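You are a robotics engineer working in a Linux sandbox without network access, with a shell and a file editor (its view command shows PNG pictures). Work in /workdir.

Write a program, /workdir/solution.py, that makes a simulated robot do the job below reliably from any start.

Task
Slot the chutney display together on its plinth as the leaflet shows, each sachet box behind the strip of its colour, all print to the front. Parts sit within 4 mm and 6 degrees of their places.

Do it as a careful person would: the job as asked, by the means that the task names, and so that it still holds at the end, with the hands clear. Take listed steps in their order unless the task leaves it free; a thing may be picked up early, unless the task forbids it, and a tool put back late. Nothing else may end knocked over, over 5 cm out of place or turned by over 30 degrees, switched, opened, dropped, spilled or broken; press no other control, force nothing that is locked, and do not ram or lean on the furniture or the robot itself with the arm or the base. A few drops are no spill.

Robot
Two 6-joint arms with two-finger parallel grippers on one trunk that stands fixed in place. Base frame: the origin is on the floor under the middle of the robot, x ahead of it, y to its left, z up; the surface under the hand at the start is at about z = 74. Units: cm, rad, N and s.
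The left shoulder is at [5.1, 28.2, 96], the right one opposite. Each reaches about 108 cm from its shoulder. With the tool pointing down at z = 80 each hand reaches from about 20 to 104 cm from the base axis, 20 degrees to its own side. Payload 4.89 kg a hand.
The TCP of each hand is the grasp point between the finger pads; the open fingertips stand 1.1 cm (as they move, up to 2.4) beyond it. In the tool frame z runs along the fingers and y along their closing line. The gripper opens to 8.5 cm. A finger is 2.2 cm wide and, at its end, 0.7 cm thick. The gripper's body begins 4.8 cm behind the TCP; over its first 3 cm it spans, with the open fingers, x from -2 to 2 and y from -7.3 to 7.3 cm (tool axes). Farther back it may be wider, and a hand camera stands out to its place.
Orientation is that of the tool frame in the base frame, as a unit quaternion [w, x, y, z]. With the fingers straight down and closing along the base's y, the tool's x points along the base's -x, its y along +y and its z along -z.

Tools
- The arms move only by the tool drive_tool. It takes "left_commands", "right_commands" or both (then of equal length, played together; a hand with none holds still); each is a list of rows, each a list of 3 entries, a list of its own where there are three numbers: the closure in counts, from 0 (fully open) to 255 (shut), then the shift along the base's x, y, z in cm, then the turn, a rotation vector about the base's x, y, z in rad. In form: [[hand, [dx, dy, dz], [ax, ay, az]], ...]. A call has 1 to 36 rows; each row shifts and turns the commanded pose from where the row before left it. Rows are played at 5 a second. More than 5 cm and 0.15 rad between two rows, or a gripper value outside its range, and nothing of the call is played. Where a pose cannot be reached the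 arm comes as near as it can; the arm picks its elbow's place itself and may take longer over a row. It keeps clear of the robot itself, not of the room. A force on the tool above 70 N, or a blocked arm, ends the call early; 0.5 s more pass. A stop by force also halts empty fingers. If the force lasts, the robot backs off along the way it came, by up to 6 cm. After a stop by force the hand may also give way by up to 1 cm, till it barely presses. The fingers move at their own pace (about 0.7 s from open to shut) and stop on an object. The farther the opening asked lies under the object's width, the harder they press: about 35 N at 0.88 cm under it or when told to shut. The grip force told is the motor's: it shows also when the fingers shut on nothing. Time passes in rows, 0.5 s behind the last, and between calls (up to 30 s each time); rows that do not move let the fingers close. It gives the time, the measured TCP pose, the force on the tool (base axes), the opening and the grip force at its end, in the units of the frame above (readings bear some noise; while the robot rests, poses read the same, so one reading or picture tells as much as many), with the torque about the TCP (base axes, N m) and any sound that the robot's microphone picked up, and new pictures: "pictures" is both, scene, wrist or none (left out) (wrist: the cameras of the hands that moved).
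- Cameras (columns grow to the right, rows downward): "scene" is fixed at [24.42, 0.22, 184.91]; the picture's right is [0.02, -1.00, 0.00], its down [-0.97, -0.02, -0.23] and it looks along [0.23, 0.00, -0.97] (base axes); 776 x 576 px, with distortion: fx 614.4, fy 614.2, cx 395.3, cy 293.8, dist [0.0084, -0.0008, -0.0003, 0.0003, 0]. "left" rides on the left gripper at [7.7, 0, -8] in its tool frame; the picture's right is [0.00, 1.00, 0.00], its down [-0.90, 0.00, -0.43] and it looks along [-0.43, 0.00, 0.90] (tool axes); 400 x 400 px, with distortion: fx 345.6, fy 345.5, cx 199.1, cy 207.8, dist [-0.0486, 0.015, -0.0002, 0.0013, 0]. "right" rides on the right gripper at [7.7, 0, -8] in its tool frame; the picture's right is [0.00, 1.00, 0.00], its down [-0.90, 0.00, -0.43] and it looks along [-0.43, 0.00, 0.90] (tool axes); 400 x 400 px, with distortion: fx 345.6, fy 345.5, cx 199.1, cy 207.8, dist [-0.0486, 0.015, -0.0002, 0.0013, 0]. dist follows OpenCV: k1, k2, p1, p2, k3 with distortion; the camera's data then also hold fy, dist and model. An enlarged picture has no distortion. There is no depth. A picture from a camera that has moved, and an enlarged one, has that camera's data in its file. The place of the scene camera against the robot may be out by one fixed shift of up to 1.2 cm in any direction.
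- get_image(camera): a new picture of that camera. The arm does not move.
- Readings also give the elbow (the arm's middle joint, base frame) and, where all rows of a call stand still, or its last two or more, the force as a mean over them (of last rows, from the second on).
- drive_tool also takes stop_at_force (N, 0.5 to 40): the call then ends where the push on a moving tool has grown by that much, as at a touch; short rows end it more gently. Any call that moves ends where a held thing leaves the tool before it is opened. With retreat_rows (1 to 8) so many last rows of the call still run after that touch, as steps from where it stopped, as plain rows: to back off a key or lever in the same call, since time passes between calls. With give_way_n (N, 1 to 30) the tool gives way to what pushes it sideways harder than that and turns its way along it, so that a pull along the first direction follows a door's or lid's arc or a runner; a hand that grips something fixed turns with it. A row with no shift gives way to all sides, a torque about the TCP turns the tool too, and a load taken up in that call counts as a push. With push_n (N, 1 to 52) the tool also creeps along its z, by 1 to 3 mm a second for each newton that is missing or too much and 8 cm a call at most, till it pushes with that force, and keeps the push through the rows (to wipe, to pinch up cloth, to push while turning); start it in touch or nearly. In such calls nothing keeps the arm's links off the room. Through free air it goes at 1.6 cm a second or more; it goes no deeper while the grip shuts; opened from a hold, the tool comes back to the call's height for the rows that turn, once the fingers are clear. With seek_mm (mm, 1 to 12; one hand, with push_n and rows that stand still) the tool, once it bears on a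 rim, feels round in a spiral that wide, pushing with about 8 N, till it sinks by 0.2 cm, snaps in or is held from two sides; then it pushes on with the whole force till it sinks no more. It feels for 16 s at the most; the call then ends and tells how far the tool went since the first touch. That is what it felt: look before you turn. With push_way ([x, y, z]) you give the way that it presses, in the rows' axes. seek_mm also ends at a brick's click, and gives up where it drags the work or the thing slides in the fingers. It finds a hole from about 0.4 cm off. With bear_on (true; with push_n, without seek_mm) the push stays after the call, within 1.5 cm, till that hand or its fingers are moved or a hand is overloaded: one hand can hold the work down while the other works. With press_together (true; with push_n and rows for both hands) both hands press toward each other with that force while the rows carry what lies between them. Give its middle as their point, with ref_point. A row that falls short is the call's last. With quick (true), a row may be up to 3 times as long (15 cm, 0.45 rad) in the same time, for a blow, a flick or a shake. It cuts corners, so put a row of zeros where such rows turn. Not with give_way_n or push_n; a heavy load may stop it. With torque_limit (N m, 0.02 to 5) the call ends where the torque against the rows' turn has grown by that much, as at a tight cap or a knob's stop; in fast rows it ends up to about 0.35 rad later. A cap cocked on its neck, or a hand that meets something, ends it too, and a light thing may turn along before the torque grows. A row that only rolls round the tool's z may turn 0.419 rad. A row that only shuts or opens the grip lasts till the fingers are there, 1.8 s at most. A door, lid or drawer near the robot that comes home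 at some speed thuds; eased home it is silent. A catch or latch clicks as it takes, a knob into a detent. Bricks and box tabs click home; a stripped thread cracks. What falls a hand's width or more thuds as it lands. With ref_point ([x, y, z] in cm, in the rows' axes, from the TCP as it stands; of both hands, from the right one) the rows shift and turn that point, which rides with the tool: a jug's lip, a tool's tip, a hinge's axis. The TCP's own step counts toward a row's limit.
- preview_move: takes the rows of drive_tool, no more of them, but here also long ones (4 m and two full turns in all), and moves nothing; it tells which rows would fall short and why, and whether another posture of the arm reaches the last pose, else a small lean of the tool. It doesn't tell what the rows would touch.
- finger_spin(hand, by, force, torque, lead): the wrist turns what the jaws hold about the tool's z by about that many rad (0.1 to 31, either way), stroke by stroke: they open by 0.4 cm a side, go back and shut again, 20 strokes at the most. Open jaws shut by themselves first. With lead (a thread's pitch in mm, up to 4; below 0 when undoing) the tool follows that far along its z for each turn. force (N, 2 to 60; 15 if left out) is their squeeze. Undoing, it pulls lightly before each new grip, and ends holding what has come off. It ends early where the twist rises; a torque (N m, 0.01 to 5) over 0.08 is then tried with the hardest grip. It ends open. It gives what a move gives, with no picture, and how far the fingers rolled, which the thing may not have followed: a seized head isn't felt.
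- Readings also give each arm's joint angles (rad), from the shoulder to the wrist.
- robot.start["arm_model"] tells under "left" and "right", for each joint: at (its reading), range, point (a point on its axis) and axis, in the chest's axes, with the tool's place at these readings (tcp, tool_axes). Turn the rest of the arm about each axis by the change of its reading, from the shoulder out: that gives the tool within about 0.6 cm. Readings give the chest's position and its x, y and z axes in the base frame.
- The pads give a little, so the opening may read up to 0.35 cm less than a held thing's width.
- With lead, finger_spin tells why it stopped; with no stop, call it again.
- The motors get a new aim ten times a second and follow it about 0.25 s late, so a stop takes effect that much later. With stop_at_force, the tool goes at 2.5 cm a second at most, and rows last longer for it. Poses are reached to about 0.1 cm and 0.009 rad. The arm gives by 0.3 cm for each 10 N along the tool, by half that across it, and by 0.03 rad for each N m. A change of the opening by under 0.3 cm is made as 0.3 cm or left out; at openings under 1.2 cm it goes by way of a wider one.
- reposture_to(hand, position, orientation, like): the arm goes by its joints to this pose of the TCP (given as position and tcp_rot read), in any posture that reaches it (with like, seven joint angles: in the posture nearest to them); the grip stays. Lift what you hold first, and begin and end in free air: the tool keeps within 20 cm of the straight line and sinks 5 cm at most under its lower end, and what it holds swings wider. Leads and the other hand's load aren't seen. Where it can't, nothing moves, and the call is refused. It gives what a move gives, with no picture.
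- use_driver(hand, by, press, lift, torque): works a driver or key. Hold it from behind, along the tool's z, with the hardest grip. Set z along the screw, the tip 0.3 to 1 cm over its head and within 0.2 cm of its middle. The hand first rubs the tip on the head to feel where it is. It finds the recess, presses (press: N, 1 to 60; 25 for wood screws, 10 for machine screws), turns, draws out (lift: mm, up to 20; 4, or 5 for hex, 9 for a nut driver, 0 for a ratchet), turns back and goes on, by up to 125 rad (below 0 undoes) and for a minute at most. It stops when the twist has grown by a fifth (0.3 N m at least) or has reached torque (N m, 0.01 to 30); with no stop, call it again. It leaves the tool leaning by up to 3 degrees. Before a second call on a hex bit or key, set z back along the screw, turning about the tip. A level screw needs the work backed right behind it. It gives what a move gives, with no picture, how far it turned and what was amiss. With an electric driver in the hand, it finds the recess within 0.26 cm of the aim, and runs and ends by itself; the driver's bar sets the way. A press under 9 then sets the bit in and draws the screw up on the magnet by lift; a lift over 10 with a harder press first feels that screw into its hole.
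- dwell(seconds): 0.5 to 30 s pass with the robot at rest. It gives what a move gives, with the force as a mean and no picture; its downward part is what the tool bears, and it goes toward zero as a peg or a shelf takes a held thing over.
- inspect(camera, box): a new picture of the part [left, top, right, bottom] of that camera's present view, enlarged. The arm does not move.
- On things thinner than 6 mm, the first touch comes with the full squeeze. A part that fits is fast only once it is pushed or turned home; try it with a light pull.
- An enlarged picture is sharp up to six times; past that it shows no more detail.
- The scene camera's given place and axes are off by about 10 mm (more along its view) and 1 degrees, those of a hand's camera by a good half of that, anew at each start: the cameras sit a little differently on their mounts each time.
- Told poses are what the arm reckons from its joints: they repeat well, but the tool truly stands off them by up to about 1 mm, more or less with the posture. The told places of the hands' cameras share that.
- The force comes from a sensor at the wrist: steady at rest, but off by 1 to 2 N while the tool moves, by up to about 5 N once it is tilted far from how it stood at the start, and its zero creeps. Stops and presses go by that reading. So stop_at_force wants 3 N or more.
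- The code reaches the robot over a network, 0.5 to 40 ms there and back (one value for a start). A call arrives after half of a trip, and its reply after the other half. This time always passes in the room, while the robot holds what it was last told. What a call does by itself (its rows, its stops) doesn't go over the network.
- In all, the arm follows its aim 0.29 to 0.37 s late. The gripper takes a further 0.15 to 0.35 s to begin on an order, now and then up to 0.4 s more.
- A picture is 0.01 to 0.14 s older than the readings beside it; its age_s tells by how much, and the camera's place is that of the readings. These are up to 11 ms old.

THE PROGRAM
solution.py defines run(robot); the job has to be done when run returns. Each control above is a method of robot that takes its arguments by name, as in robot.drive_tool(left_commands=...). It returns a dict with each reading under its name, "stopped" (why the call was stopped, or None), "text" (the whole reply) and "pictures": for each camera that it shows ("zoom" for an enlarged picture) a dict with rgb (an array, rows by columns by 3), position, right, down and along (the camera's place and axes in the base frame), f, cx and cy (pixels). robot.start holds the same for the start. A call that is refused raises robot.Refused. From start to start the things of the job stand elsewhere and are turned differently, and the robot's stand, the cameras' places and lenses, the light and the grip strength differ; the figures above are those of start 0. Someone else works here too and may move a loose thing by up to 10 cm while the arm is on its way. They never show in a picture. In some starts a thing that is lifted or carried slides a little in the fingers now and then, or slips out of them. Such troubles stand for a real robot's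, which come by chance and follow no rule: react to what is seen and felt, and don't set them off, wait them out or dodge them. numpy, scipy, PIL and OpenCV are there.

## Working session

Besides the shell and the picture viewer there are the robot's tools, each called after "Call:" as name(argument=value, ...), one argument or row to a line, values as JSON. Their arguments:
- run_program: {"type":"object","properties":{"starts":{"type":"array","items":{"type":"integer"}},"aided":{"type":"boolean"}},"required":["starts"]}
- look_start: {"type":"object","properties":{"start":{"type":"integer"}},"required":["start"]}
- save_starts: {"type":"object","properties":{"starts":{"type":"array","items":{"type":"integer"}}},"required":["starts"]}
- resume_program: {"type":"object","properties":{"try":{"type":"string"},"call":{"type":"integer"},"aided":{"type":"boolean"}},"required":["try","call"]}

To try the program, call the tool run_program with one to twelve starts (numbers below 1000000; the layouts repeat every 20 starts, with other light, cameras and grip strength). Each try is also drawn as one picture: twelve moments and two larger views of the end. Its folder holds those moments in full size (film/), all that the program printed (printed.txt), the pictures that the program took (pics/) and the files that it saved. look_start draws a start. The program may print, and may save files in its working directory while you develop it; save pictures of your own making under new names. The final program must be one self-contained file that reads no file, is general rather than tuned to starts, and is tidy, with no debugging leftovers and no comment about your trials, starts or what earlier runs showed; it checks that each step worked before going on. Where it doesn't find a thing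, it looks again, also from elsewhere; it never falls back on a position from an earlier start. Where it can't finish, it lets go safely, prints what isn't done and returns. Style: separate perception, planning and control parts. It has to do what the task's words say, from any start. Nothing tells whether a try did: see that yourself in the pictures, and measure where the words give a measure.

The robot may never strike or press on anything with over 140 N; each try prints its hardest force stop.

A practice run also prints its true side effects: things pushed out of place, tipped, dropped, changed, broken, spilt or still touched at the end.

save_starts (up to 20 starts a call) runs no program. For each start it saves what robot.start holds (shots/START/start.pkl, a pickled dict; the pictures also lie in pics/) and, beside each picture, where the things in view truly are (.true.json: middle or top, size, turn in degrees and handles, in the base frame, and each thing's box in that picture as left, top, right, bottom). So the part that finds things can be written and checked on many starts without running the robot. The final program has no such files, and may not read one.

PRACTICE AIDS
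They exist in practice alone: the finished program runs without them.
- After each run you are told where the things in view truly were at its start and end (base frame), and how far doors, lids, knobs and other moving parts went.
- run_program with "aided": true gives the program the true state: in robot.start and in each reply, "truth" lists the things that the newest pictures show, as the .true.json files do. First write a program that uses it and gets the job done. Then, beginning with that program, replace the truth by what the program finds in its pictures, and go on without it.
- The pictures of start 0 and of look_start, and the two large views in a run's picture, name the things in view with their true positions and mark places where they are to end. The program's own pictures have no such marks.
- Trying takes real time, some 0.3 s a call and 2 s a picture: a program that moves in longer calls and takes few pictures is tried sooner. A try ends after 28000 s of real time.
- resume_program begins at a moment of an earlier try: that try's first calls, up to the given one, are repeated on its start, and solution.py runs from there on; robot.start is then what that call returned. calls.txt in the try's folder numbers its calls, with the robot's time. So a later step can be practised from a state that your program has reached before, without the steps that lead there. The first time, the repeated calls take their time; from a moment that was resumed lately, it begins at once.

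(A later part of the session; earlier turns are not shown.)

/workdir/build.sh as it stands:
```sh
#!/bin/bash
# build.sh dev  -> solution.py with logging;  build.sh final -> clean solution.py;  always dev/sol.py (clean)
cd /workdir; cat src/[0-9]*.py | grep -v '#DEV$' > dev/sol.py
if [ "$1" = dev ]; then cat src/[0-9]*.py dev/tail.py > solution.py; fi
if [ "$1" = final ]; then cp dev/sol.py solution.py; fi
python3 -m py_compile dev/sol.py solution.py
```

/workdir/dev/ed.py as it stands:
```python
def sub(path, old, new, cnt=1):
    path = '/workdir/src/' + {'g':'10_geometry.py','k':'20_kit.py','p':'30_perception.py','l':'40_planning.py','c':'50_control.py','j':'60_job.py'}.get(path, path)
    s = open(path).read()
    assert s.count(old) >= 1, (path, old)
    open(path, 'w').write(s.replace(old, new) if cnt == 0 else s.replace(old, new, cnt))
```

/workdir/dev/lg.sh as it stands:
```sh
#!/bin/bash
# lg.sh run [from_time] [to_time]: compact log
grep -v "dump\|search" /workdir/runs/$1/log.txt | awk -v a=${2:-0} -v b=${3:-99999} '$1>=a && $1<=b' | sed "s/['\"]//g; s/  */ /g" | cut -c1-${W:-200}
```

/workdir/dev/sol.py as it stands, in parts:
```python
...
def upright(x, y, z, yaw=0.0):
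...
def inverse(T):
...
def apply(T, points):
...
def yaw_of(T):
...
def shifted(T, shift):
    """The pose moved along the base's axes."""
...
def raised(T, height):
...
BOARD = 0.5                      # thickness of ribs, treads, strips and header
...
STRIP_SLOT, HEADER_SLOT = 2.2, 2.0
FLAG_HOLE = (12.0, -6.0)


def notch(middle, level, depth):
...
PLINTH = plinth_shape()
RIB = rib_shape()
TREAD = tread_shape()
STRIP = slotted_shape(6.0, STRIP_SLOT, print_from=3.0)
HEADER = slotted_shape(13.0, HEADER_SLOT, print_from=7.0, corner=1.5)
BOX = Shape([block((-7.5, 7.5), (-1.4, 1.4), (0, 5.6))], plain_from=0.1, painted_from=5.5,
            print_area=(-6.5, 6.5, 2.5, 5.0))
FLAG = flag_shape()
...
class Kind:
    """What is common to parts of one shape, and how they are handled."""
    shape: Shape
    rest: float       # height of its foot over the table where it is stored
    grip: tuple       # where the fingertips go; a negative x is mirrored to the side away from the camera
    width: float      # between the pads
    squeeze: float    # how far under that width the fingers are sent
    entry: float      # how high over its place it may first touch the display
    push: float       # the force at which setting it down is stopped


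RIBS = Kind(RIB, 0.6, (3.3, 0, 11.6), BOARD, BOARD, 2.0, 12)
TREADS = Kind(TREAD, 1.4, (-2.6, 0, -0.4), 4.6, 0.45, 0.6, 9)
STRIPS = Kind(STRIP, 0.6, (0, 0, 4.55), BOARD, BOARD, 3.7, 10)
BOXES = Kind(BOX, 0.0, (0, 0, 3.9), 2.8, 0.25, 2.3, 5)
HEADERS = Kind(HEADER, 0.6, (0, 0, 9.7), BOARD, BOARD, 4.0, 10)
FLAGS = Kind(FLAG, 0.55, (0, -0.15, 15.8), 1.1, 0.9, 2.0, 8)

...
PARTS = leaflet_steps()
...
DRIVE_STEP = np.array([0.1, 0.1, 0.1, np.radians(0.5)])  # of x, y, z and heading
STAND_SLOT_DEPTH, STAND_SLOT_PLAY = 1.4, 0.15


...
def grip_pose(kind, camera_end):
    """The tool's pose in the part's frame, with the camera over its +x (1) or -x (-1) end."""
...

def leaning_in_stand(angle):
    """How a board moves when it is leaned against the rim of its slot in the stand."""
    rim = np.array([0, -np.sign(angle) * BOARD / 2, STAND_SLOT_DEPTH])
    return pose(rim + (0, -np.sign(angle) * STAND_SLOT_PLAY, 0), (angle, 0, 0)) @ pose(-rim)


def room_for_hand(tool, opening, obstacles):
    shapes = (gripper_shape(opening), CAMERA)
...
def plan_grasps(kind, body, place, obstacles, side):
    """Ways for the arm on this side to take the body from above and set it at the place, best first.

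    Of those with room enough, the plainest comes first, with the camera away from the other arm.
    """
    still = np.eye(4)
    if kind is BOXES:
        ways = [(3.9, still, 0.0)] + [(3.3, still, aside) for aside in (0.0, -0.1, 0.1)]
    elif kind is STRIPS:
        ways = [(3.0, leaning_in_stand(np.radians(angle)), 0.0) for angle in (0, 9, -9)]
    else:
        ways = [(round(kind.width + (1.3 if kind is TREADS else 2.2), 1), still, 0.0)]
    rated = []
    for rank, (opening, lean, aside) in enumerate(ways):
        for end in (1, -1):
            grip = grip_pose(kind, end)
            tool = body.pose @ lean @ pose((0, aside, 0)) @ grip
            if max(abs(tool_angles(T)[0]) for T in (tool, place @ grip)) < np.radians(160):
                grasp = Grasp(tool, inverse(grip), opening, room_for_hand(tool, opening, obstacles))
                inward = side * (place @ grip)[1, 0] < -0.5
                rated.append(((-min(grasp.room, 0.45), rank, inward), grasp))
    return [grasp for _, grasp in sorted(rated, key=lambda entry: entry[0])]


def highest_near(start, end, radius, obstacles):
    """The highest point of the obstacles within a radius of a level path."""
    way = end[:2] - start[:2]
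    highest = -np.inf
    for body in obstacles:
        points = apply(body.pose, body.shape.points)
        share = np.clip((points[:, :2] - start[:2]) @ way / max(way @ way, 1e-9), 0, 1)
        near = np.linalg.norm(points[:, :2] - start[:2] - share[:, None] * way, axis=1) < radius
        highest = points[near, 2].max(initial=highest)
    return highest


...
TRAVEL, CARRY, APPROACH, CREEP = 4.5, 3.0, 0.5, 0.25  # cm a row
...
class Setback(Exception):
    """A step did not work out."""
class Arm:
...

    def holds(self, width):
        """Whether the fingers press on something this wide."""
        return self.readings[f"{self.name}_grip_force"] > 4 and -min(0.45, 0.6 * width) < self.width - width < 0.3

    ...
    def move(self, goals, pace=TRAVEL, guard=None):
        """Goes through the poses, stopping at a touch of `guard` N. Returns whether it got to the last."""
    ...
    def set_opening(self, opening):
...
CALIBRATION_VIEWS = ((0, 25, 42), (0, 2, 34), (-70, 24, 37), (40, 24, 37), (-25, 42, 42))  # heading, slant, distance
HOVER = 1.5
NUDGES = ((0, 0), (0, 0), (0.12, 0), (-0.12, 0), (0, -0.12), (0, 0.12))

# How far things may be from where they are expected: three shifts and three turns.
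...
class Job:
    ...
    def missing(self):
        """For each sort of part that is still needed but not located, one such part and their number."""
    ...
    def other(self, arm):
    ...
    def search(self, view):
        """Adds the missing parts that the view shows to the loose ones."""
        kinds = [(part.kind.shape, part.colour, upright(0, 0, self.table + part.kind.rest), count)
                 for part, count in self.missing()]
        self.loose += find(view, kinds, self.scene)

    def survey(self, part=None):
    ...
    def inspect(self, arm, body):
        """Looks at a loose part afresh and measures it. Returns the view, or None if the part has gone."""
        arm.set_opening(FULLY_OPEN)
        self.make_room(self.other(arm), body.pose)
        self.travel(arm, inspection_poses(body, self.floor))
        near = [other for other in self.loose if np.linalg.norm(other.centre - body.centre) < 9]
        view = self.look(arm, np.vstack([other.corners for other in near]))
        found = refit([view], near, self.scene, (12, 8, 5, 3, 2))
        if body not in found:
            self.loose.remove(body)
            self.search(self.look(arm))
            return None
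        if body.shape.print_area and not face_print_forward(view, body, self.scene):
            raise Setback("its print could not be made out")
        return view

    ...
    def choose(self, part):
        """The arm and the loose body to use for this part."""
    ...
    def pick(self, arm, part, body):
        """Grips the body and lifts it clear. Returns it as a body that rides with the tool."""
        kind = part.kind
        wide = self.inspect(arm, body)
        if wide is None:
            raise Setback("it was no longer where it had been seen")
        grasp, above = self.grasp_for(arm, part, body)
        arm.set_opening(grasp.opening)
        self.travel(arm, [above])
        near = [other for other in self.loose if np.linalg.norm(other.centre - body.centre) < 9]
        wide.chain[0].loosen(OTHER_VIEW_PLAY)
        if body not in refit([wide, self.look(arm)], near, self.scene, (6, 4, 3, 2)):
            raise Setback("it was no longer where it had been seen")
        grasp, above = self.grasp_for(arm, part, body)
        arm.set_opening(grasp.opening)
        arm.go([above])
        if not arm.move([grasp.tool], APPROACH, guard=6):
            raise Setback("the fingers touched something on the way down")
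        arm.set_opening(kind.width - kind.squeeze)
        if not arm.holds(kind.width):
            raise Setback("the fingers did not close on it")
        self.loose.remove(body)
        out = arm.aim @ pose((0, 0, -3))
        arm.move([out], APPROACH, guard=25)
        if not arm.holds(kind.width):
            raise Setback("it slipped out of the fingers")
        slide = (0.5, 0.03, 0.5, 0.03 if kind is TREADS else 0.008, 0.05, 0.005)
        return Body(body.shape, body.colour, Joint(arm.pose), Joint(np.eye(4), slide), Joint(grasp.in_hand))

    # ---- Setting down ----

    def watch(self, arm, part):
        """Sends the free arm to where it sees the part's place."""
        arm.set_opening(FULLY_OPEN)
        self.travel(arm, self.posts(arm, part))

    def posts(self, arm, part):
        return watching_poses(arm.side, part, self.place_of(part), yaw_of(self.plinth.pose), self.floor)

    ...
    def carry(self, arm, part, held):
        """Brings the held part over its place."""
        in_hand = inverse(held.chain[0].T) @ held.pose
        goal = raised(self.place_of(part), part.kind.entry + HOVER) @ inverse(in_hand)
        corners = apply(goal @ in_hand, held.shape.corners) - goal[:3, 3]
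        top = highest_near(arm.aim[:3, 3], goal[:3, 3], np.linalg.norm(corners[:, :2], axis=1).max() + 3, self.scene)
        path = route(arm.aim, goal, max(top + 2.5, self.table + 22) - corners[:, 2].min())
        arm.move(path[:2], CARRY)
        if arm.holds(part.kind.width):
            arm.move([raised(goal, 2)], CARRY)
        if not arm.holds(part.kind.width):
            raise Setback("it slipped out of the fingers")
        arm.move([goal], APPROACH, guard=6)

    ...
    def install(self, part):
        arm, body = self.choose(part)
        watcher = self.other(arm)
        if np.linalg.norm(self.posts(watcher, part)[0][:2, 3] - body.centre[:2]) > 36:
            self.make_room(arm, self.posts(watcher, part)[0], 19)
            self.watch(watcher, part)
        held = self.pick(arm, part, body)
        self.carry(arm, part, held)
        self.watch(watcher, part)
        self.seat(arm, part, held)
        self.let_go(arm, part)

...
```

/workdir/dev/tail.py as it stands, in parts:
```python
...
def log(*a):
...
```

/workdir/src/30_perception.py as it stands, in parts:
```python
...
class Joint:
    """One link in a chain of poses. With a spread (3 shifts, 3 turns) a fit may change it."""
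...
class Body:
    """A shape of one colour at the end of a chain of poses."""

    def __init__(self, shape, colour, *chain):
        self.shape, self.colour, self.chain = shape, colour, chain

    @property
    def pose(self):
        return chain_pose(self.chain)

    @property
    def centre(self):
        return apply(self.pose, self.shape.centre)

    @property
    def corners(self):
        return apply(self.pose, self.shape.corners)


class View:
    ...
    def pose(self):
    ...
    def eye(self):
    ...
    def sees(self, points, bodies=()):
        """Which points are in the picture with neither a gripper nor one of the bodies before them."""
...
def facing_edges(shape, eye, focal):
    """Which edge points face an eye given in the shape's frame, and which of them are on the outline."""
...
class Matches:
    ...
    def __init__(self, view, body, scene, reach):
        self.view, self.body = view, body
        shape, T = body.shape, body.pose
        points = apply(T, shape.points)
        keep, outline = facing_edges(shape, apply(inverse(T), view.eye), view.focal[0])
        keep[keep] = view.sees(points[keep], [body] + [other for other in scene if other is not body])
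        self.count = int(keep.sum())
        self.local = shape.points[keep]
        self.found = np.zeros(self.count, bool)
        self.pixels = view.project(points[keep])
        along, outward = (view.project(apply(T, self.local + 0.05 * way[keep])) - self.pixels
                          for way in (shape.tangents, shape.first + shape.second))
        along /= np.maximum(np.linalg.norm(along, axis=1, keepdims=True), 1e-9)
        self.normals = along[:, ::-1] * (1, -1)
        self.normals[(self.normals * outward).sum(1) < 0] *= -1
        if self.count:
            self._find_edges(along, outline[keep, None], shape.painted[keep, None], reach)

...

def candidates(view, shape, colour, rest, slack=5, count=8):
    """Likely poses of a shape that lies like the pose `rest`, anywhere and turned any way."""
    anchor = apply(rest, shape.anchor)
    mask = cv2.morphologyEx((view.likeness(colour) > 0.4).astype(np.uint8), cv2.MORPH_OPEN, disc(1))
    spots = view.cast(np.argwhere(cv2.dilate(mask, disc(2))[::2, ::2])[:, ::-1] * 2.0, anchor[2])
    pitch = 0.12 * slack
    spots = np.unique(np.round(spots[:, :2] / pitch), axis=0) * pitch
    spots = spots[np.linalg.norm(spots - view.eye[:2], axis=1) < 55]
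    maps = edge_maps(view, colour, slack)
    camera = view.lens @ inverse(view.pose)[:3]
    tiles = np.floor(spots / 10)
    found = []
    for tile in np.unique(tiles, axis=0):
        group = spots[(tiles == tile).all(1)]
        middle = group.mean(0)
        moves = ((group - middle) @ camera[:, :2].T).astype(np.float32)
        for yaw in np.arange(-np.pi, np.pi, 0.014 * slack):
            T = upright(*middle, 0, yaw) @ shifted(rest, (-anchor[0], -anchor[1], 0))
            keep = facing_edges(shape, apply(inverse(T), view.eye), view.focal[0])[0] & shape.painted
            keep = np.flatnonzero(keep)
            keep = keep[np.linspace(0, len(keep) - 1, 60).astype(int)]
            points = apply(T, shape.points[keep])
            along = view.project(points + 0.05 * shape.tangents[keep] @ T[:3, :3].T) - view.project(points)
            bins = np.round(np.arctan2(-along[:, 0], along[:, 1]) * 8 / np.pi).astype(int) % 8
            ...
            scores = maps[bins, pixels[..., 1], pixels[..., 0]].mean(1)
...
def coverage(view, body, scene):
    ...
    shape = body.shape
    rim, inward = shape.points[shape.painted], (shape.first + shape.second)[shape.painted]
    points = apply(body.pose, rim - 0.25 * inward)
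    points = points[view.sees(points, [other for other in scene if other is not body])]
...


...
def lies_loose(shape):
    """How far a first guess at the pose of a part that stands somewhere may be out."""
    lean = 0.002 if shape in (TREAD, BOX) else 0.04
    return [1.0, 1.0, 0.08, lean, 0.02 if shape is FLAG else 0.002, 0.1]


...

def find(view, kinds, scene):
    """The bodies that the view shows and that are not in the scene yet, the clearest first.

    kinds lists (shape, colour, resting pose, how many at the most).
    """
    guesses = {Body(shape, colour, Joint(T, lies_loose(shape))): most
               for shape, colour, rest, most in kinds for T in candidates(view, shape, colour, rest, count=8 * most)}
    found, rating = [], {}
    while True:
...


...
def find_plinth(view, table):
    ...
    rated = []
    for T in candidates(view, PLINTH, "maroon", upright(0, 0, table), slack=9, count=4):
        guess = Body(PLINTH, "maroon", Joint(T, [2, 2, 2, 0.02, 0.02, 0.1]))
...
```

View /workdir/runs/014_start0/d039.jpg

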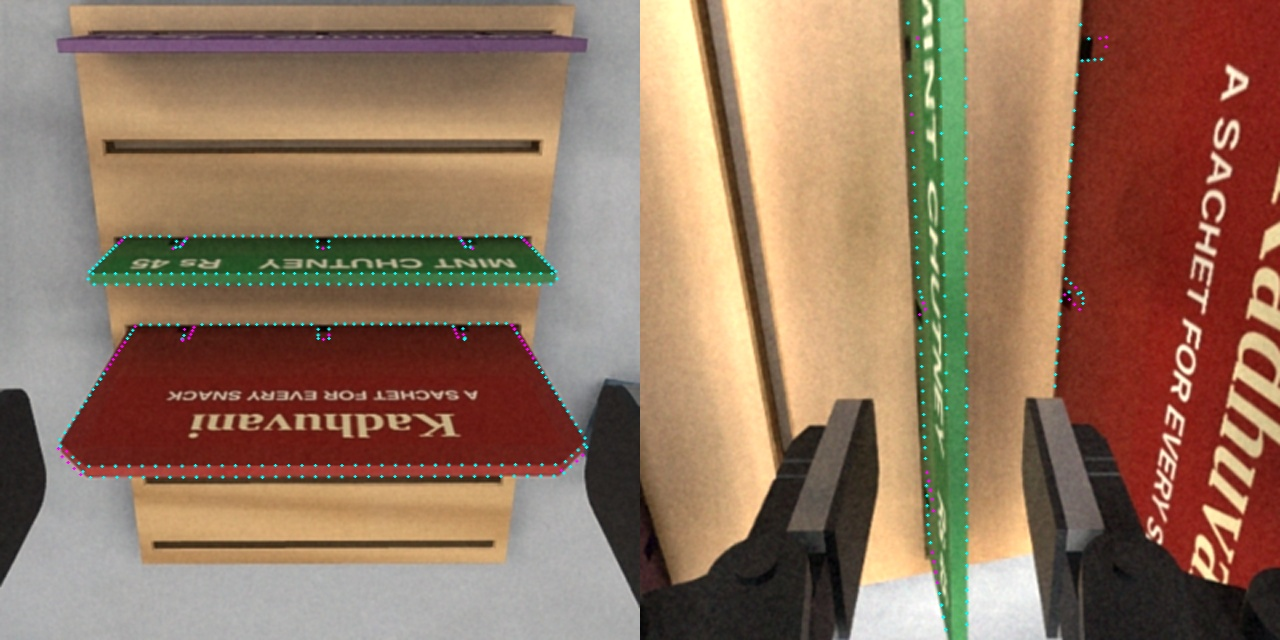

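```bash
cd /workdir && python3 - <<'EOF'
import sys; sys.path.insert(0,'dev')
from ed import sub
sub('k', '''    rest: float       # height of its foot over the table where it is stored
''', '''    rest: float       # height of its foot over the table where it is stored
    sunk: float       # how much of it the holder hides there
''')
sub('k', 'Kind(RIB, 0.6,', 'Kind(RIB, 0.6, 1.5,')
sub('k', 'Kind(TREAD, 1.4,', 'Kind(TREAD, 1.4, 0.0,')
sub('k', 'Kind(STRIP, 0.6,', 'Kind(STRIP, 0.6, 1.5,')
sub('k', 'Kind(BOX, 0.0,', 'Kind(BOX, 0.0, 0.0,')
sub('k', 'Kind(HEADER, 0.6,', 'Kind(HEADER, 0.6, 1.5,')
sub('k', 'Kind(FLAG, 0.55,', 'Kind(FLAG, 0.55, 2.5,')
sub('k', '''FLAG_HOLE = (12.0, -6.0)
''', '''FLAG_HOLE = (12.0, -6.0)
STAND_PITCH = 5.0                # between the slots of the stand in which the boards come
''')
sub('p', '''    """A shape of one colour at the end of a chain of poses."""

    def __init__(self, shape, colour, *chain):
        self.shape, self.colour, self.chain = shape, colour, chain
''', '''    """A shape of one colour at the end of a chain of poses. A holder may hide its foot."""

    def __init__(self, shape, colour, *chain, sunk=0.0):
        self.shape, self.colour, self.chain = shape, colour, chain
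        self.exposed = shape.points[:, 2] > sunk if sunk else np.ones(len(shape.points), bool)
''')
sub('p', '''        keep[keep] = view.sees(points[keep], [body]''', '''        keep &= body.exposed
        keep[keep] = view.sees(points[keep], [body]''')
sub('p', '''def candidates(view, shape, colour, rest, slack=5, count=8):
    """Likely poses of a shape that lies like the pose `rest`, anywhere and turned any way."""
''', '''def candidates(view, pattern, slack=5, count=8):
    """Likely poses of a body that lies like the pattern, anywhere and turned any way."""
    shape, colour, rest = pattern.shape, pattern.colour, pattern.pose
''')
sub('p', '''            keep = facing_edges(shape, apply(inverse(T), view.eye), view.focal[0])[0] & shape.painted
            keep = np.flatnonzero(keep)
''', '''            keep = facing_edges(shape, apply(inverse(T), view.eye), view.focal[0])[0]
            keep = np.flatnonzero(keep & shape.painted & pattern.exposed)
''')
sub('p', '''    rim, inward = shape.points[shape.painted], (shape.first + shape.second)[shape.painted]
''', '''    painted = shape.painted & body.exposed
    rim, inward = shape.points[painted], (shape.first + shape.second)[painted]
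''')
sub('p', '''def find(view, kinds, scene):''', '''def stored(part, T):
    """A loose body of this part's sort in its holder."""
    return Body(part.kind.shape, part.colour, Joint(T, lies_loose(part.kind.shape)), sunk=part.kind.sunk)


def find(view, wanted, table, scene):''')
sub('p', '''    kinds lists (shape, colour, resting pose, how many at the most).
    """
    guesses = {Body(shape, colour, Joint(T, lies_loose(shape))): most
               for shape, colour, rest, most in kinds for T in candidates(view, shape, colour, rest, count=8 * most)}
''', '''    wanted lists parts, each with how many of its sort there are at the most.
    """
    guesses = {stored(part, T): most for part, most in wanted
               for T in candidates(view, stored(part, upright(0, 0, table + part.kind.rest)), count=8 * most)}
''')
sub('p', '''candidates(view, PLINTH, "maroon", upright(0, 0, table), slack=9, count=4)''', '''candidates(view, Body(PLINTH, "maroon", Joint(upright(0, 0, table))), slack=9, count=4)''')
sub('p', "lean = 0.002 if shape in (TREAD, BOX) else 0.04", "lean = 0.002 if shape in (TREAD, BOX) else 0.04 if shape is FLAG else 0.02")
sub('j', '''        kinds = [(part.kind.shape, part.colour, upright(0, 0, self.table + part.kind.rest), count)
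                 for part, count in self.missing()]
        self.loose += find(view, kinds, self.scene)
''', '''        self.loose += find(view, self.missing(), self.table, self.scene)
''')
sub('l', '''STAND_SLOT_DEPTH, STAND_SLOT_PLAY = 1.4, 0.15
''', '')
sub('l', '''def leaning_in_stand(angle):
    """How a board moves when it is leaned against the rim of its slot in the stand."""
    rim = np.array([0, -np.sign(angle) * BOARD / 2, STAND_SLOT_DEPTH])
    return pose(rim + (0, -np.sign(angle) * STAND_SLOT_PLAY, 0), (angle, 0, 0)) @ pose(-rim)


''', '')
sub('l', '''    still = np.eye(4)
    if kind is BOXES:
        ways = [(3.9, still, 0.0)] + [(3.3, still, aside) for aside in (0.0, -0.1, 0.1)]
    elif kind is STRIPS:
        ways = [(3.0, leaning_in_stand(np.radians(angle)), 0.0) for angle in (0, 9, -9)]
    else:
        ways = [(round(kind.width + (1.3 if kind is TREADS else 2.2), 1), still, 0.0)]
    rated = []
    for rank, (opening, lean, aside) in enumerate(ways):''', '''    if kind is BOXES:
        ways = [(3.9, 0.0)] + [(3.3, aside) for aside in (0.0, -0.1, 0.1)]
    else:
        ways = [(round(kind.width + (1.3 if kind is TREADS else 2.2), 1), 0.0)]
    rated = []
    for rank, (opening, aside) in enumerate(ways):''')
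sub('l', "body.pose @ lean @ pose((0, aside, 0)) @ grip", "body.pose @ pose((0, aside, 0)) @ grip")
sub('c', '''    def holds(self, width):''', '''    @property
    def force(self):
        return np.array(self.readings[f"{self.name}_contact_force"])

    def holds(self, width):''')
sub('j', '''        arm.set_opening(kind.width - kind.squeeze)
''', '''        unloaded = arm.force
        arm.set_opening(kind.width - kind.squeeze)
''')
sub('j', '''        self.loose.remove(body)
        out = arm.aim @ pose((0, 0, -3))
        arm.move([out], APPROACH, guard=25)
        if not arm.holds(kind.width):
            raise Setback("it slipped out of the fingers")
''', '''        gripped = arm.aim
        free = arm.move([gripped @ pose((0, 0, -3))], APPROACH, guard=12)
        log("lifted", free, arm.force - unloaded, arm.width)  #DEV
        if not free or (unloaded - arm.force)[2] > HEAVIEST_PART:
            arm.move([gripped], CREEP, guard=12)
            raise Setback("it did not come free of its holder")
        self.loose.remove(body)
        if not arm.holds(kind.width):
            raise Setback("it slipped out of the fingers")
''')
sub('j', '''HOVER = 1.5
''', '''HOVER = 1.5
HEAVIEST_PART = 3.5
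''')
sub('j', '''    # ---- Setting down ----
''', '''    def set_back(self, arm, board, away):
        """Moves the header into the stand's next slot along the direction, to make room for the hand."""
        part = next(part for part in PARTS if part.kind is HEADERS)
        held = self.pick(arm, part, board)
        in_hand = inverse(arm.pose) @ held.pose
        home = upright(*board.pose[:3, 3], yaw_of(board.pose))
        way = home[:3, 1] * np.sign(home[:3, 1] @ away)
        for distance in np.add.outer((STAND_PITCH, 0), (0, 0.2, -0.2, 0.4, -0.4)).ravel():
            slot = shifted(home, distance * way)
            seat = slot @ inverse(in_hand)
            arm.move([raised(seat, 2.2)], APPROACH, guard=6)
            arm.move([seat], CREEP, guard=6)
            log("set back", distance, "%.2f" % (arm.pose[2, 3] - seat[2, 3]), arm.force)  #DEV
            if arm.pose[2, 3] - seat[2, 3] < 0.4:
                arm.set_opening(BOARD + 2)
                arm.move([raised(arm.aim, 6)], APPROACH, guard=8)
                self.loose.append(stored(part, slot))
                return
            arm.move([raised(arm.aim, seat[2, 3] + 2.2 - arm.aim[2, 3])], APPROACH, guard=25)
        raise Setback("the header would not go back into the stand")

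    # ---- Setting down ----
''')
sub('j', '''        arm, body = self.choose(part)
        watcher = self.other(arm)
''', '''        arm, body = self.choose(part)
        watcher = self.other(arm)
        for board in list(self.loose):
            if board.shape is HEADER and body.shape is STRIP and crowds(board, body):
                self.set_back(arm, board, board.centre - body.centre)
''')
sub('l', '''def highest_near(''', '''def crowds(board, strip):
    """Whether a taller board leaves the hand no room to take the strip."""
    return room_for_hand(strip.pose @ grip_pose(STRIPS, 1), 2.7, [board]) < 0.3


def highest_near(''')
sub('j', '''            arm.move([raised(goal, 2)], CARRY)''', '''            arm.move([raised(goal, 4)], CARRY)''')
EOF
./build.sh dev; grep -n "" runs/014_start0/calls.txt | awk '$2>=344 && $2<=346' | head -3;
```

```text
243:243 345.6 s drive_tool
244:244 345.6 s preview_move
```

Call:
run_program(
  starts=[0],
)

```text
start 0: the program ran to its end; ended at 592 s after 427 calls; force stops 0; side effects: none; picture: runs/015_start0/film.png
truly, at the start (base frame, cm): display plinth middle [53.8, 4.0, 75.2], turned -91.0 degrees; stepped rib middle [62.3, 39.2, 84.0], turned -80.0 degrees; stepped rib middle [67.2, 40.1, 84.0], turned -80.0 degrees; stepped rib middle [72.1, 40.9, 84.0], turned -80.0 degrees; display tread middle [36.8, -25.5, 75.6], turned -93.0 degrees; orange front strip middle [47.5, 36.5, 77.6], turned -80.0 degrees; mango sachet box middle [63.1, -20.5, 76.8], turned -91.0 degrees; display tread middle [45.1, -25.8, 75.6], turned -93.0 degrees; green front strip middle [52.4, 37.4, 77.6], turned -80.0 degrees; mint sachet box middle [38.5, 1.6, 76.8], turned -94.0 degrees; display tread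 middle [53.3, -26.2, 75.6], turned -93.0 degrees; purple front strip middle [42.6, 35.6, 77.6], turned -80.0 degrees; date sachet box middle [67.5, -22.0, 76.8], turned -90.0 degrees; red header board middle [57.3, 38.3, 81.1], turned -80.0 degrees; star flag middle [60.8, -35.6, 85.2], turned -88.0 degrees; leaflet middle [79.4, -18.0, 87.3], turned -90.0 degrees
truly, at the end (base frame, cm): display plinth middle [53.8, 4.0, 75.2], turned -91.0 degrees; stepped rib middle [53.9, 11.5, 83.9], turned -1.0 degrees; stepped rib middle [53.8, 4.0, 83.9], turned -1.0 degrees; stepped rib middle [53.7, -3.5, 83.9], turned -1.0 degrees; display tread middle [47.5, 4.1, 80.6], turned -91.0 degrees; orange front strip middle [44.7, 4.1, 79.8], turned -91.0 degrees; mango sachet box middle [63.0, -20.5, 79.8], turned -90.0 degrees; display tread middle [53.4, 4.0, 85.1], turned -91.0 degrees; green front strip middle [50.8, 4.0, 84.3], turned -91.0 degrees; mint sachet box middle [38.5, 1.6, 76.8], turned -94.0 degrees; display tread middle [59.4, 4.0, 89.6], turned 89.0 degrees; purple front strip middle [56.8, 4.0, 88.8], turned -91.0 degrees; date sachet box middle [67.5, -22.0, 76.8], turned -90.0 degrees; red header board middle [62.7, 39.3, 81.1], turned -80.0 degrees; star flag middle [60.8, -35.6, 85.2], turned -88.0 degrees; leaflet middle [79.4, -18.0, 87.3], turned -90.0 degrees
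592 SETBACK orange box it slipped out of the fingers
```

```bash
cd /workdir && dev/lg.sh 015_start0 0 340 | grep "lifted\|inspect\|lowered\|stopped"; dev/lg.sh 015_start0 345
```

```text
 89 inspect gold [62.26 39.09 83.9 ] yaw -79.7 tilt 0.1 True 3 3
 104 lifted True [-0.5 -0.6 -0.2] 0.49
 120 lowered left rib 0.00 [-0.8, -0.5, 3.1] [0.08, -0.36, 0.04]
 133 inspect gold [67.17 39.98 83.9 ] yaw -79.7 tilt 0.0 True 2 2
 148 lifted True [ 0.6 0.1 -1.2] 0.52
 164 lowered middle rib 0.04 [-1.1, 0.0, 3.3] [0.18, 0.03, 0.0]
 177 inspect gold [72.1 40.88 83.9 ] yaw -79.8 tilt 0.0 True 1 1
 192 lifted True [ 0.8 0.9 -0.9] 0.49
 208 left stopped: stopped in row 8 (left hand): the force on the tool changed by as much [57.11, -3.59, 89.83] [2.2, -0.4, 1.6] 0.52
 208 lowered right rib 1.49 [2.2, -0.4, 1.6] [0.04, -0.03, 0.01]
 216 left stopped: stopped in row 9 (left hand): the force on the tool changed by as much [57.06, -3.55, 89.78] [3.2, 0.1, 1.1] 0.49
 216 lowered right rib 1.44 [3.2, 0.1, 1.1] [-0.06, -0.18, 0.02]
 224 left stopped: stopped in row 7 (left hand): the force on the tool changed by as much [56.82, -3.68, 90.09] [0.1, 0.6, 0.9] 0.49
 224 lowered right rib 1.73 [0.1, 0.6, 0.9] [-0.11, 0.01, -0.01]
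 231 left stopped: stopped in row 8 (left hand): the force on the tool changed by as much [56.96, -3.57, 89.77] [1.5, 0.1, 0.3] 0.49
 231 lowered right rib 1.41 [1.5, 0.1, 0.3] [0.0, -0.01, 0.0]
 240 left stopped: stopped in row 8 (left hand): the force on the tool changed by as much [56.82, -3.64, 89.82] [3.0, 0.2, 1.2] 0.49
 240 lowered right rib 1.50 [3.0, 0.2, 1.2] [0.07, -0.16, -0.03]
 249 lowered right rib -0.01 [1.8, 0.5, 5.2] [-0.04, 0.4, -0.03]
 264 inspect cream [ 36.81 -25.47 75.59] yaw -92.6 tilt 0.1 True 2 2
 279 lifted True [-0.2 0.5 -1.3] 4.55
 293 lowered lowest tread -0.06 [-0.4, -0.4, 4.1] [-0.16, 0.09, -0.01]
 308 inspect cream [ 45.11 -25.87 75.6 ] yaw -92.5 tilt 0.3 True 2 2
 322 lifted True [ 0.4 0.5 -0.7] 4.55
 336 lowered middle tread -0.01 [0.3, 0.2, 1.4] [-0.1, 0.06, -0.01]
 351 support [0.81/149/1.00]
 351 inspect cream [ 53.4 -26.25 75.62] yaw 87.5 tilt 0.3 True 1 1
 357 support [0.81/149/1.00, 0.94/89/1.00]
 357 grasp cream [ 53.39 -26.33 75.56] yaw 87.4 tilt 0.4 opening 5.9 room 2.40 [-92.62 -0.08 0.34]
 362 gripped 4.55 20.6 [-0.1, 0.3, 0.7]
 365 lifted True [ 0.1 0.2 -1.2] 4.55
 376 support [0.72/78, 0.83/48, 0.63/78, 0.00/0] slip [ 0.24 0.00 -0.05 | -0.82 0.32 -0.35] plinth [-0.02 0.00 0.01 | 0.00 0.00 0.08] view [ 0.10 -0.03 -0.16 | -
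 376 line up top tread [ 0.24 -0.04 -0.04 | -0.65 -0.05 0.40] ribs [-0.02 -0.01]
 382 right stopped: stopped in row 7 (right hand): the force on the tool changed by as muc [59.47, 6.82, 91.47] [-0.2, 0.1, 0.5] 4.55
 382 lowered top tread 0.31 [-0.2, 0.1, 0.5] [-0.04, -0.03, 0.03]
 383 support [0.74/80, 0.84/49, 0.62/78, 0.00/0] slip [ 0.21 0.01 -0.10 | -0.62 1.60 -0.11] plinth [-0.02 -0.00 0.03 | -0.00 0.00 0.01] view [ 0.06 0.02 -0.16 | 
 383 line up top tread [ 0.04 -0.05 0.18 | 0.04 -1.65 -0.34] ribs [-0.07 -0.01]
 385 support [0.69/73, 0.84/52, 0.67/84, 0.00/0] slip [ 0.22 -0.01 -0.11 | -0.73 1.76 -0.19] plinth [ 0.02 0.01 -0.01 | -0.00 0.00 -0.03] view [ 0.06 0.02 -0.14 | 
 385 line up top tread [ 0.00 -0.01 -0.02 | -0.15 -0.60 0.43] ribs [-0.07 -0.01]
 390 right stopped: stopped in row 7 (right hand): the force on the tool changed by as muc [59.51, 6.86, 91.47] [0.1, 0.4, 0.6] 4.55
 390 lowered top tread 0.35 [0.1, 0.4, 0.6] [-0.08, 0.01, -0.01]
 392 support [0.71/76, 0.83/48, 0.65/80, 0.00/0] slip [ 0.18 0.00 -0.11 | -1.13 2.77 -0.03] plinth [-0.04 -0.02 -0.00 | -0.00 -0.00 -0.02] view [ 0.07 0.00 -0.15 | 
 392 line up top tread [-0.07 -0.01 0.02 | -0.47 -1.85 -0.20] ribs [-0.11 -0.01]
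 393 support [0.70/74, 0.84/49, 0.61/76, 0.00/0] slip [ 0.19 -0.00 -0.12 | -1.15 2.87 -0.04] plinth [-0.00 -0.00 -0.01 | 0.00 -0.00 0.04] view [ 0.09 -0.01 -0.16 | 
 393 line up top tread [ 0.04 0.00 0.07 | -0.10 -0.89 -0.23] ribs [-0.11 -0.01]
 398 lowered top tread 0.06 [-0.6, 0.1, 4.4] [0.12, 0.08, 0.02]
 398 support [0.89/89, 0.67/85] slip [ 0.10 -0.00 0.04 | -1.15 3.07 0.01] plinth [ 0.16 -0.01 -0.15 | 0.01 -0.01 0.00] view [-0.02 0.03 -0.12 | 
 398 seated? [-0.07 0.09 0.05 | -0.11 -0.76 -0.28]
 402 support [0.85/126, 0.95/83, 0.69/87, 0.04/1] slip [-0.04 0.02 -0.06 | -1.38 0.17 -0.00] plinth [-0.10 0.02 0.11 | -0.00 -0.00 -0.07] view [ 0.06 0.06 -0.15 | 
 402 PLACED top tread [-0.01 0.04 -0.06 | -1.38 0.17 -0.00]
 411 support [0.99/109/1.00, 0.99/108/1.00, 0.99/108/1.00]
 411 inspect orange [47.48 36.48 77.48] yaw -79.8 tilt 0.1 True 3 3
 411 print (0.2611111111111111, np.True_)
 418 support [0.99/109/1.00, 1.00/72/1.00, 0.99/108/1.00, 1.00/48/1.00, 0.99/108/1.00, 0.90/46/0.74]
 418 grasp orange [47.44 36.48 77.48] yaw -79.9 tilt 0.2 opening 2.7 room 2.11 [-79.86 0.02 -0.2 ]
 423 gripped 0.49 32.4 [0.3, -0.8, 0.1]
 425 lifted True [ 0.2 0.5 -0.6] 0.49
 434 support [0.99/171, 0.96/52, 0.66/112, 0.60/25] slip [ 0.03 -0.06 -0.02 | -0.35 0.21 0.05] plinth [ 0.01 -0.04 -0.07 | -0.01 -0.01 -0.06] view [ 0.08 -0.17 -0.01 | -
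 434 line up orange strip [ 0.03 0.10 0.09 | 0.45 -0.23 -0.10] ribs [-0.02 -0.01]
 442 lowered orange strip 0.14 [1.9, -0.1, 6.2] [0.17, 0.0, 0.01]
 442 support [0.95/116, 0.75/120] slip [ 0.04 0.00 -0.08 | -0.16 0.33 -0.02] plinth [-0.07 0.06 0.06 | -0.00 -0.01 0.08] view [ 0.03 -0.07 -0.01 | -
 442 seated? [ 0.02 -0.06 0.14 | 0.09 0.05 -0.04]
 446 support [0.97/164, 1.00/74, 0.73/118, 0.63/32] slip [-0.00 -0.06 0.12 | 0.21 -0.03 -0.02] plinth [ 0.08 -0.08 -0.05 | -0.01 -0.01 -0.03] view [ 0.06 -0.16 -0.03 | 
 446 PLACED orange strip [ 0.01 -0.04 0.12 | 0.21 -0.03 -0.02]
 454 support [0.97/63/1.00, 0.99/135/1.00]
 454 inspect red [57.32 38.24 80.96] yaw 100.2 tilt 0.0 True 2 2
 454 print (0.20555555555555555, np.False_)
 460 support [0.98/64/1.00, 0.95/56/0.75, 0.99/136/1.00, 1.00/71/1.00]
 460 grasp red [57.27 38.15 80.99] yaw -79.8 tilt 0.1 opening 2.7 room 4.62 [-79.81 -0.04 -0.1 ]
 466 gripped 0.52 32.5 [0.2, -0.5, 0.4]
 468 lifted True [ 0.5 -0.4 -1.3] 0.49
 474 set back 5.0 0.10 [ 1.3 0. -0.2]
 487 support [0.99/110/1.00]
 487 inspect green [52.42 37.34 77.48] yaw 100.2 tilt 0.0 True 1 1
 487 print (0.2777777777777778, np.False_)
 494 support [0.99/110/1.00, 1.00/47/1.00]
 494 grasp green [52.32 37.32 77.49] yaw -79.8 tilt 0.3 opening 2.7 room 3.13 [-79.8 0.04 -0.29]
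 499 gripped 0.49 32.4 [0.4, -0.2, 0.1]
 501 lifted True [ 0. -0.1 -0.4] 0.49
 510 support [0.96/170, 0.85/46, 0.68/104, 0.35/11] slip [-0.00 -0.06 0.03 | -0.02 0.24 0.07] plinth [ 0.02 0.00 0.01 | -0.01 -0.01 0.01] view [ 0.09 -0.18 -0.04 | -
 510 line up green strip [-0.04 -0.08 0.06 | 0.06 -0.10 -0.27] ribs [-0.02 -0.02]
 518 lowered green strip 0.07 [-0.3, -0.4, 3.8] [0.08, 0.11, 0.0]
 518 support [0.94/115, 0.71/107] slip [ 0.06 0.00 -0.08 | -0.18 0.37 0.14] plinth [-0.08 0.08 0.06 | -0.00 -0.00 0.08] view [ 0.02 -0.06 -0.01 | -
 518 seated? [-0.01 0.00 0.12 | 0.22 0.04 0.23]
 522 support [0.98/165, 1.00/73, 0.70/105, 0.29/6] slip [-0.05 0.01 0.07 | 0.26 -0.05 0.25] plinth [ 0.11 -0.10 -0.07 | -0.02 -0.01 -0.08] view [ 0.09 -0.19 -0.05 | 
 522 PLACED green strip [-0.02 0.03 0.07 | 0.26 -0.05 0.25]
 533 support [0.99/110/1.00]
 533 inspect purple [42.54 35.58 77.47] yaw 100.2 tilt 0.1 True 1 1
 533 print (0.2849206349206349, np.False_)
 540 support [0.99/110/1.00, 0.99/71/1.00]
 540 grasp purple [42.5 35.57 77.53] yaw -79.8 tilt 0.3 opening 2.7 room 4.67 [-79.8 0.03 -0.29]
 546 gripped 0.52 32.7 [0.5, -0.4, 0.0]
 548 lifted True [-0.5 0.1 -0.4] 0.49
 556 support [0.91/164, 0.81/44, 0.53/62, 0.18/2] slip [ 0.00 -0.07 0.04 | -0.04 0.17 0.15] plinth [-0.03 -0.02 0.02 | -0.01 -0.01 0.04] view [ 0.11 -0.15 -0.01 | -
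 556 line up purple strip [ 0.03 -0.03 -0.04 | -0.13 -0.24 0.02] ribs [-0.01 0. ]
 564 lowered purple strip 0.07 [-0.5, -0.9, 4.0] [0.09, 0.03, -0.01]
 564 support [0.91/108, 0.53/61] slip [ 0.03 0.00 -0.00 | -0.22 0.46 0.07] plinth [-0.04 0.04 0.04 | 0.00 -0.00 0.01] view [ 0.03 -0.05 -0.01 | 
 564 seated? [-0.07 0.03 0.07 | 0.05 0.06 0.08]
 569 support [0.93/158, 1.00/86, 0.48/56, 0.14/2] slip [-0.05 -0.01 0.08 | 0.43 -0.05 0.05] plinth [ 0.03 -0.02 -0.04 | -0.01 -0.01 -0.01] view [ 0.09 -0.14 -0.04 | -
 569 PLACED purple strip [-0.02 0.00 0.08 | 0.43 -0.05 0.05]
 578 support [1.00/94/1.00, 0.99/89/1.00]
 578 inspect orange [ 63.2 -20.51 76.68] yaw 89.5 tilt 0.0 True 2 2
 578 print (0.30793650793650795, np.False_)
 584 support [1.00/94/1.00, 1.00/72/1.00, 0.99/89/1.00, 0.93/39/1.00]
 584 grasp orange [ 63.08 -20.46 76.76] yaw -90.5 tilt 0.1 opening 3.3 room 0.16 [89.49 0.06 0.03]
 590 gripped 2.67 4.5 [0.1, 0.5, 1.4]
 592 lifted True [-0.2 -0.6 -2.2] 2.67
 592 SETBACK orange box it slipped out of the fingers
```

```bash
cd /workdir && W=220 dev/lg.sh 015_start0 192 258; grep "dump" runs/015*/log.txt | awk '$1>=200 && $1<=212'
```

```text
 192 lifted True [ 0.8 0.9 -0.9] 0.49
 202 support [0.95/206, 0.93/69, 0.90/179, 0.89/76] slip [-0.02 -0.00 -0.06 | 0.02 0.08 -0.03] plinth [ 0.00 0.03 -0.04 | 0.00 -0.00 -0.07] view [ 0.03 -0.08 -0.02 | 
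 202 line up right rib [ 0.07 -0.01 0.05 | 0.02 -0.11 0.21] ribs [0. 0.]
 208 left stopped: stopped in row 8 (left hand): the force on the tool changed by as much [57.11, -3.59, 89.83] [2.2, -0.4, 1.6] 0.52
 208 lowered right rib 1.49 [2.2, -0.4, 1.6] [0.04, -0.03, 0.01]
 209 support [0.95/211, 0.92/70, 0.90/178, 0.85/71] slip [-0.12 -0.02 -0.05 | -0.08 2.17 0.10] plinth [-0.01 0.00 0.00 | -0.00 -0.00 0.03] view [ 0.01 -0.07 -0.02 | 
 209 line up right rib [-0.43 -0.01 0.05 | 0.11 1.98 0.04] ribs [0. 0.]
 211 support [0.93/208, 0.95/72, 0.90/177, 0.84/69] slip [-0.12 -0.01 -0.06 | -0.03 2.11 0.12] plinth [-0.00 -0.01 -0.00 | -0.00 -0.00 -0.04] view [ 0.02 -0.08 -0.01 | 
 211 line up right rib [-0.07 0.02 0.02 | 0.20 -0.15 0.07] ribs [0. 0.]
 216 left stopped: stopped in row 9 (left hand): the force on the tool changed by as much [57.06, -3.55, 89.78] [3.2, 0.1, 1.1] 0.49
 216 lowered right rib 1.44 [3.2, 0.1, 1.1] [-0.06, -0.18, 0.02]
 218 support [0.94/215, 0.95/69, 0.90/178, 0.86/74] slip [-0.18 -0.02 -0.06 | 0.02 4.26 0.06] plinth [ 0.00 -0.02 0.01 | -0.00 -0.00 0.04] view [ 0.02 -0.07 -0.02 | 
 218 line up right rib [-0.56 0.03 0.09 | 0.14 2.00 0.09] ribs [0. 0.]
 219 support [0.93/214, 0.94/68, 0.87/172, 0.80/66] slip [-0.20 -0.01 -0.05 | -0.07 4.28 0.02] plinth [-0.03 0.02 0.01 | 0.00 -0.00 0.02] view [ 0.01 -0.06 -0.01 | 
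 219 line up right rib [-0.01 0.05 -0.05 | 0.25 -0.04 0.11] ribs [0. 0.]
 224 left stopped: stopped in row 7 (left hand): the force on the tool changed by as much [56.82, -3.68, 90.09] [0.1, 0.6, 0.9] 0.49
 224 lowered right rib 1.73 [0.1, 0.6, 0.9] [-0.11, 0.01, -0.01]
 226 support [0.90/206, 0.94/68, 0.89/178, 0.87/71] slip [-0.19 -0.01 -0.07 | -0.16 4.26 0.05] plinth [ 0.01 -0.01 0.02 | 0.00 -0.00 0.01] view [ 0.01 -0.05 -0.02 | 
 226 line up right rib [ 0.28 -0.10 0.01 | -0.00 -0.18 0.06] ribs [0. 0.]
 231 left stopped: stopped in row 8 (left hand): the force on the tool changed by as much [56.96, -3.57, 89.77] [1.5, 0.1, 0.3] 0.49
 231 lowered right rib 1.41 [1.5, 0.1, 0.3] [0.0, -0.01, 0.0]
 233 support [0.88/206, 0.93/65, 0.90/178, 0.77/64] slip [-0.28 -0.01 -0.02 | -0.14 6.61 0.14] plinth [-0.00 -0.01 -0.03 | 0.00 -0.00 -0.06] view [ 0.04 -0.07 0.01 | 
 233 line up right rib [-0.27 0.11 0.18 | -0.02 2.18 0.03] ribs [0. 0.]
 234 support [0.92/219, 0.96/69, 0.90/177, 0.90/74] slip [-0.30 0.00 -0.02 | -0.17 6.63 0.09] plinth [ 0.01 0.01 -0.01 | -0.00 -0.00 0.02] view [ 0.03 -0.09 0.01 | 
 234 line up right rib [-0.07 0.00 0.05 | 0.02 0.02 0.07] ribs [0. 0.]
 240 left stopped: stopped in row 8 (left hand): the force on the tool changed by as much [56.82, -3.64, 89.82] [3.0, 0.2, 1.2] 0.49
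 240 lowered right rib 1.50 [3.0, 0.2, 1.2] [0.07, -0.16, -0.03]
 242 support [0.93/221, 0.92/65, 0.89/175, 0.90/74] slip [-0.36 -0.00 -0.01 | -0.27 8.43 0.05] plinth [ 0.00 -0.02 0.01 | -0.00 -0.00 0.01] view [ 0.03 -0.09 -0.00 | 
 242 line up right rib [-0.41 -0.20 0.02 | 0.12 1.82 0.11] ribs [0. 0.]
 243 support [0.93/221, 0.94/65, 0.87/173, 0.79/64] slip [-0.36 -0.01 -0.04 | -0.22 8.42 -0.01] plinth [-0.04 0.02 0.02 | 0.00 0.00 0.00] view [ 0.00 -0.06 0.03 | 
 243 line up right rib [ 0.06 0.01 0.09 | 0.19 -0.26 0.17] ribs [0. 0.]
 249 lowered right rib -0.01 [1.8, 0.5, 5.2] [-0.04, 0.4, -0.03]
 249 support [0.94/178, 0.84/152] slip [-0.39 0.00 -0.07 | -0.02 8.59 -0.02] plinth [ 0.02 0.02 0.04 | 0.00 -0.00 -0.05] view [ 0.02 -0.04 0.01 | 
 249 seated? [-0.04 0.03 -0.01 | -0.12 0.03 0.21]
 256 support [0.94/219, 0.97/119, 0.84/152, 0.51/52] slip [-0.03 0.04 0.01 | -0.06 -0.04 0.08] plinth [ 0.02 -0.03 -0.03 | -0.00 -0.00 0.04] view [ 0.02 -0.07 -0.01 | 
 256 PLACED right rib [-0.03 0.04 0.01 | -0.06 -0.04 0.08]
  202    dump 15 measure
  209    dump 16 measure
  211    dump 17 measure
```

```bash
cd /workdir/runs/015_start0; python3 -c "
import cv2,numpy as np,re
n=[int(l.split()[2]) for l in open('log.txt') if 'dump' in l and 375<=int(l.split()[0])<=377]
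im=cv2.imread('d%03d.jpg'%n[0]); a=cv2.resize(im[200:480,180:500],None,fx=2.28,fy=2.286,interpolation=cv2.INTER_CUBIC)
cv2.imwrite('/tmp/a.jpg',np.hstack([a[:640],im[:,640:]]))"
```

```text
(no output)
```

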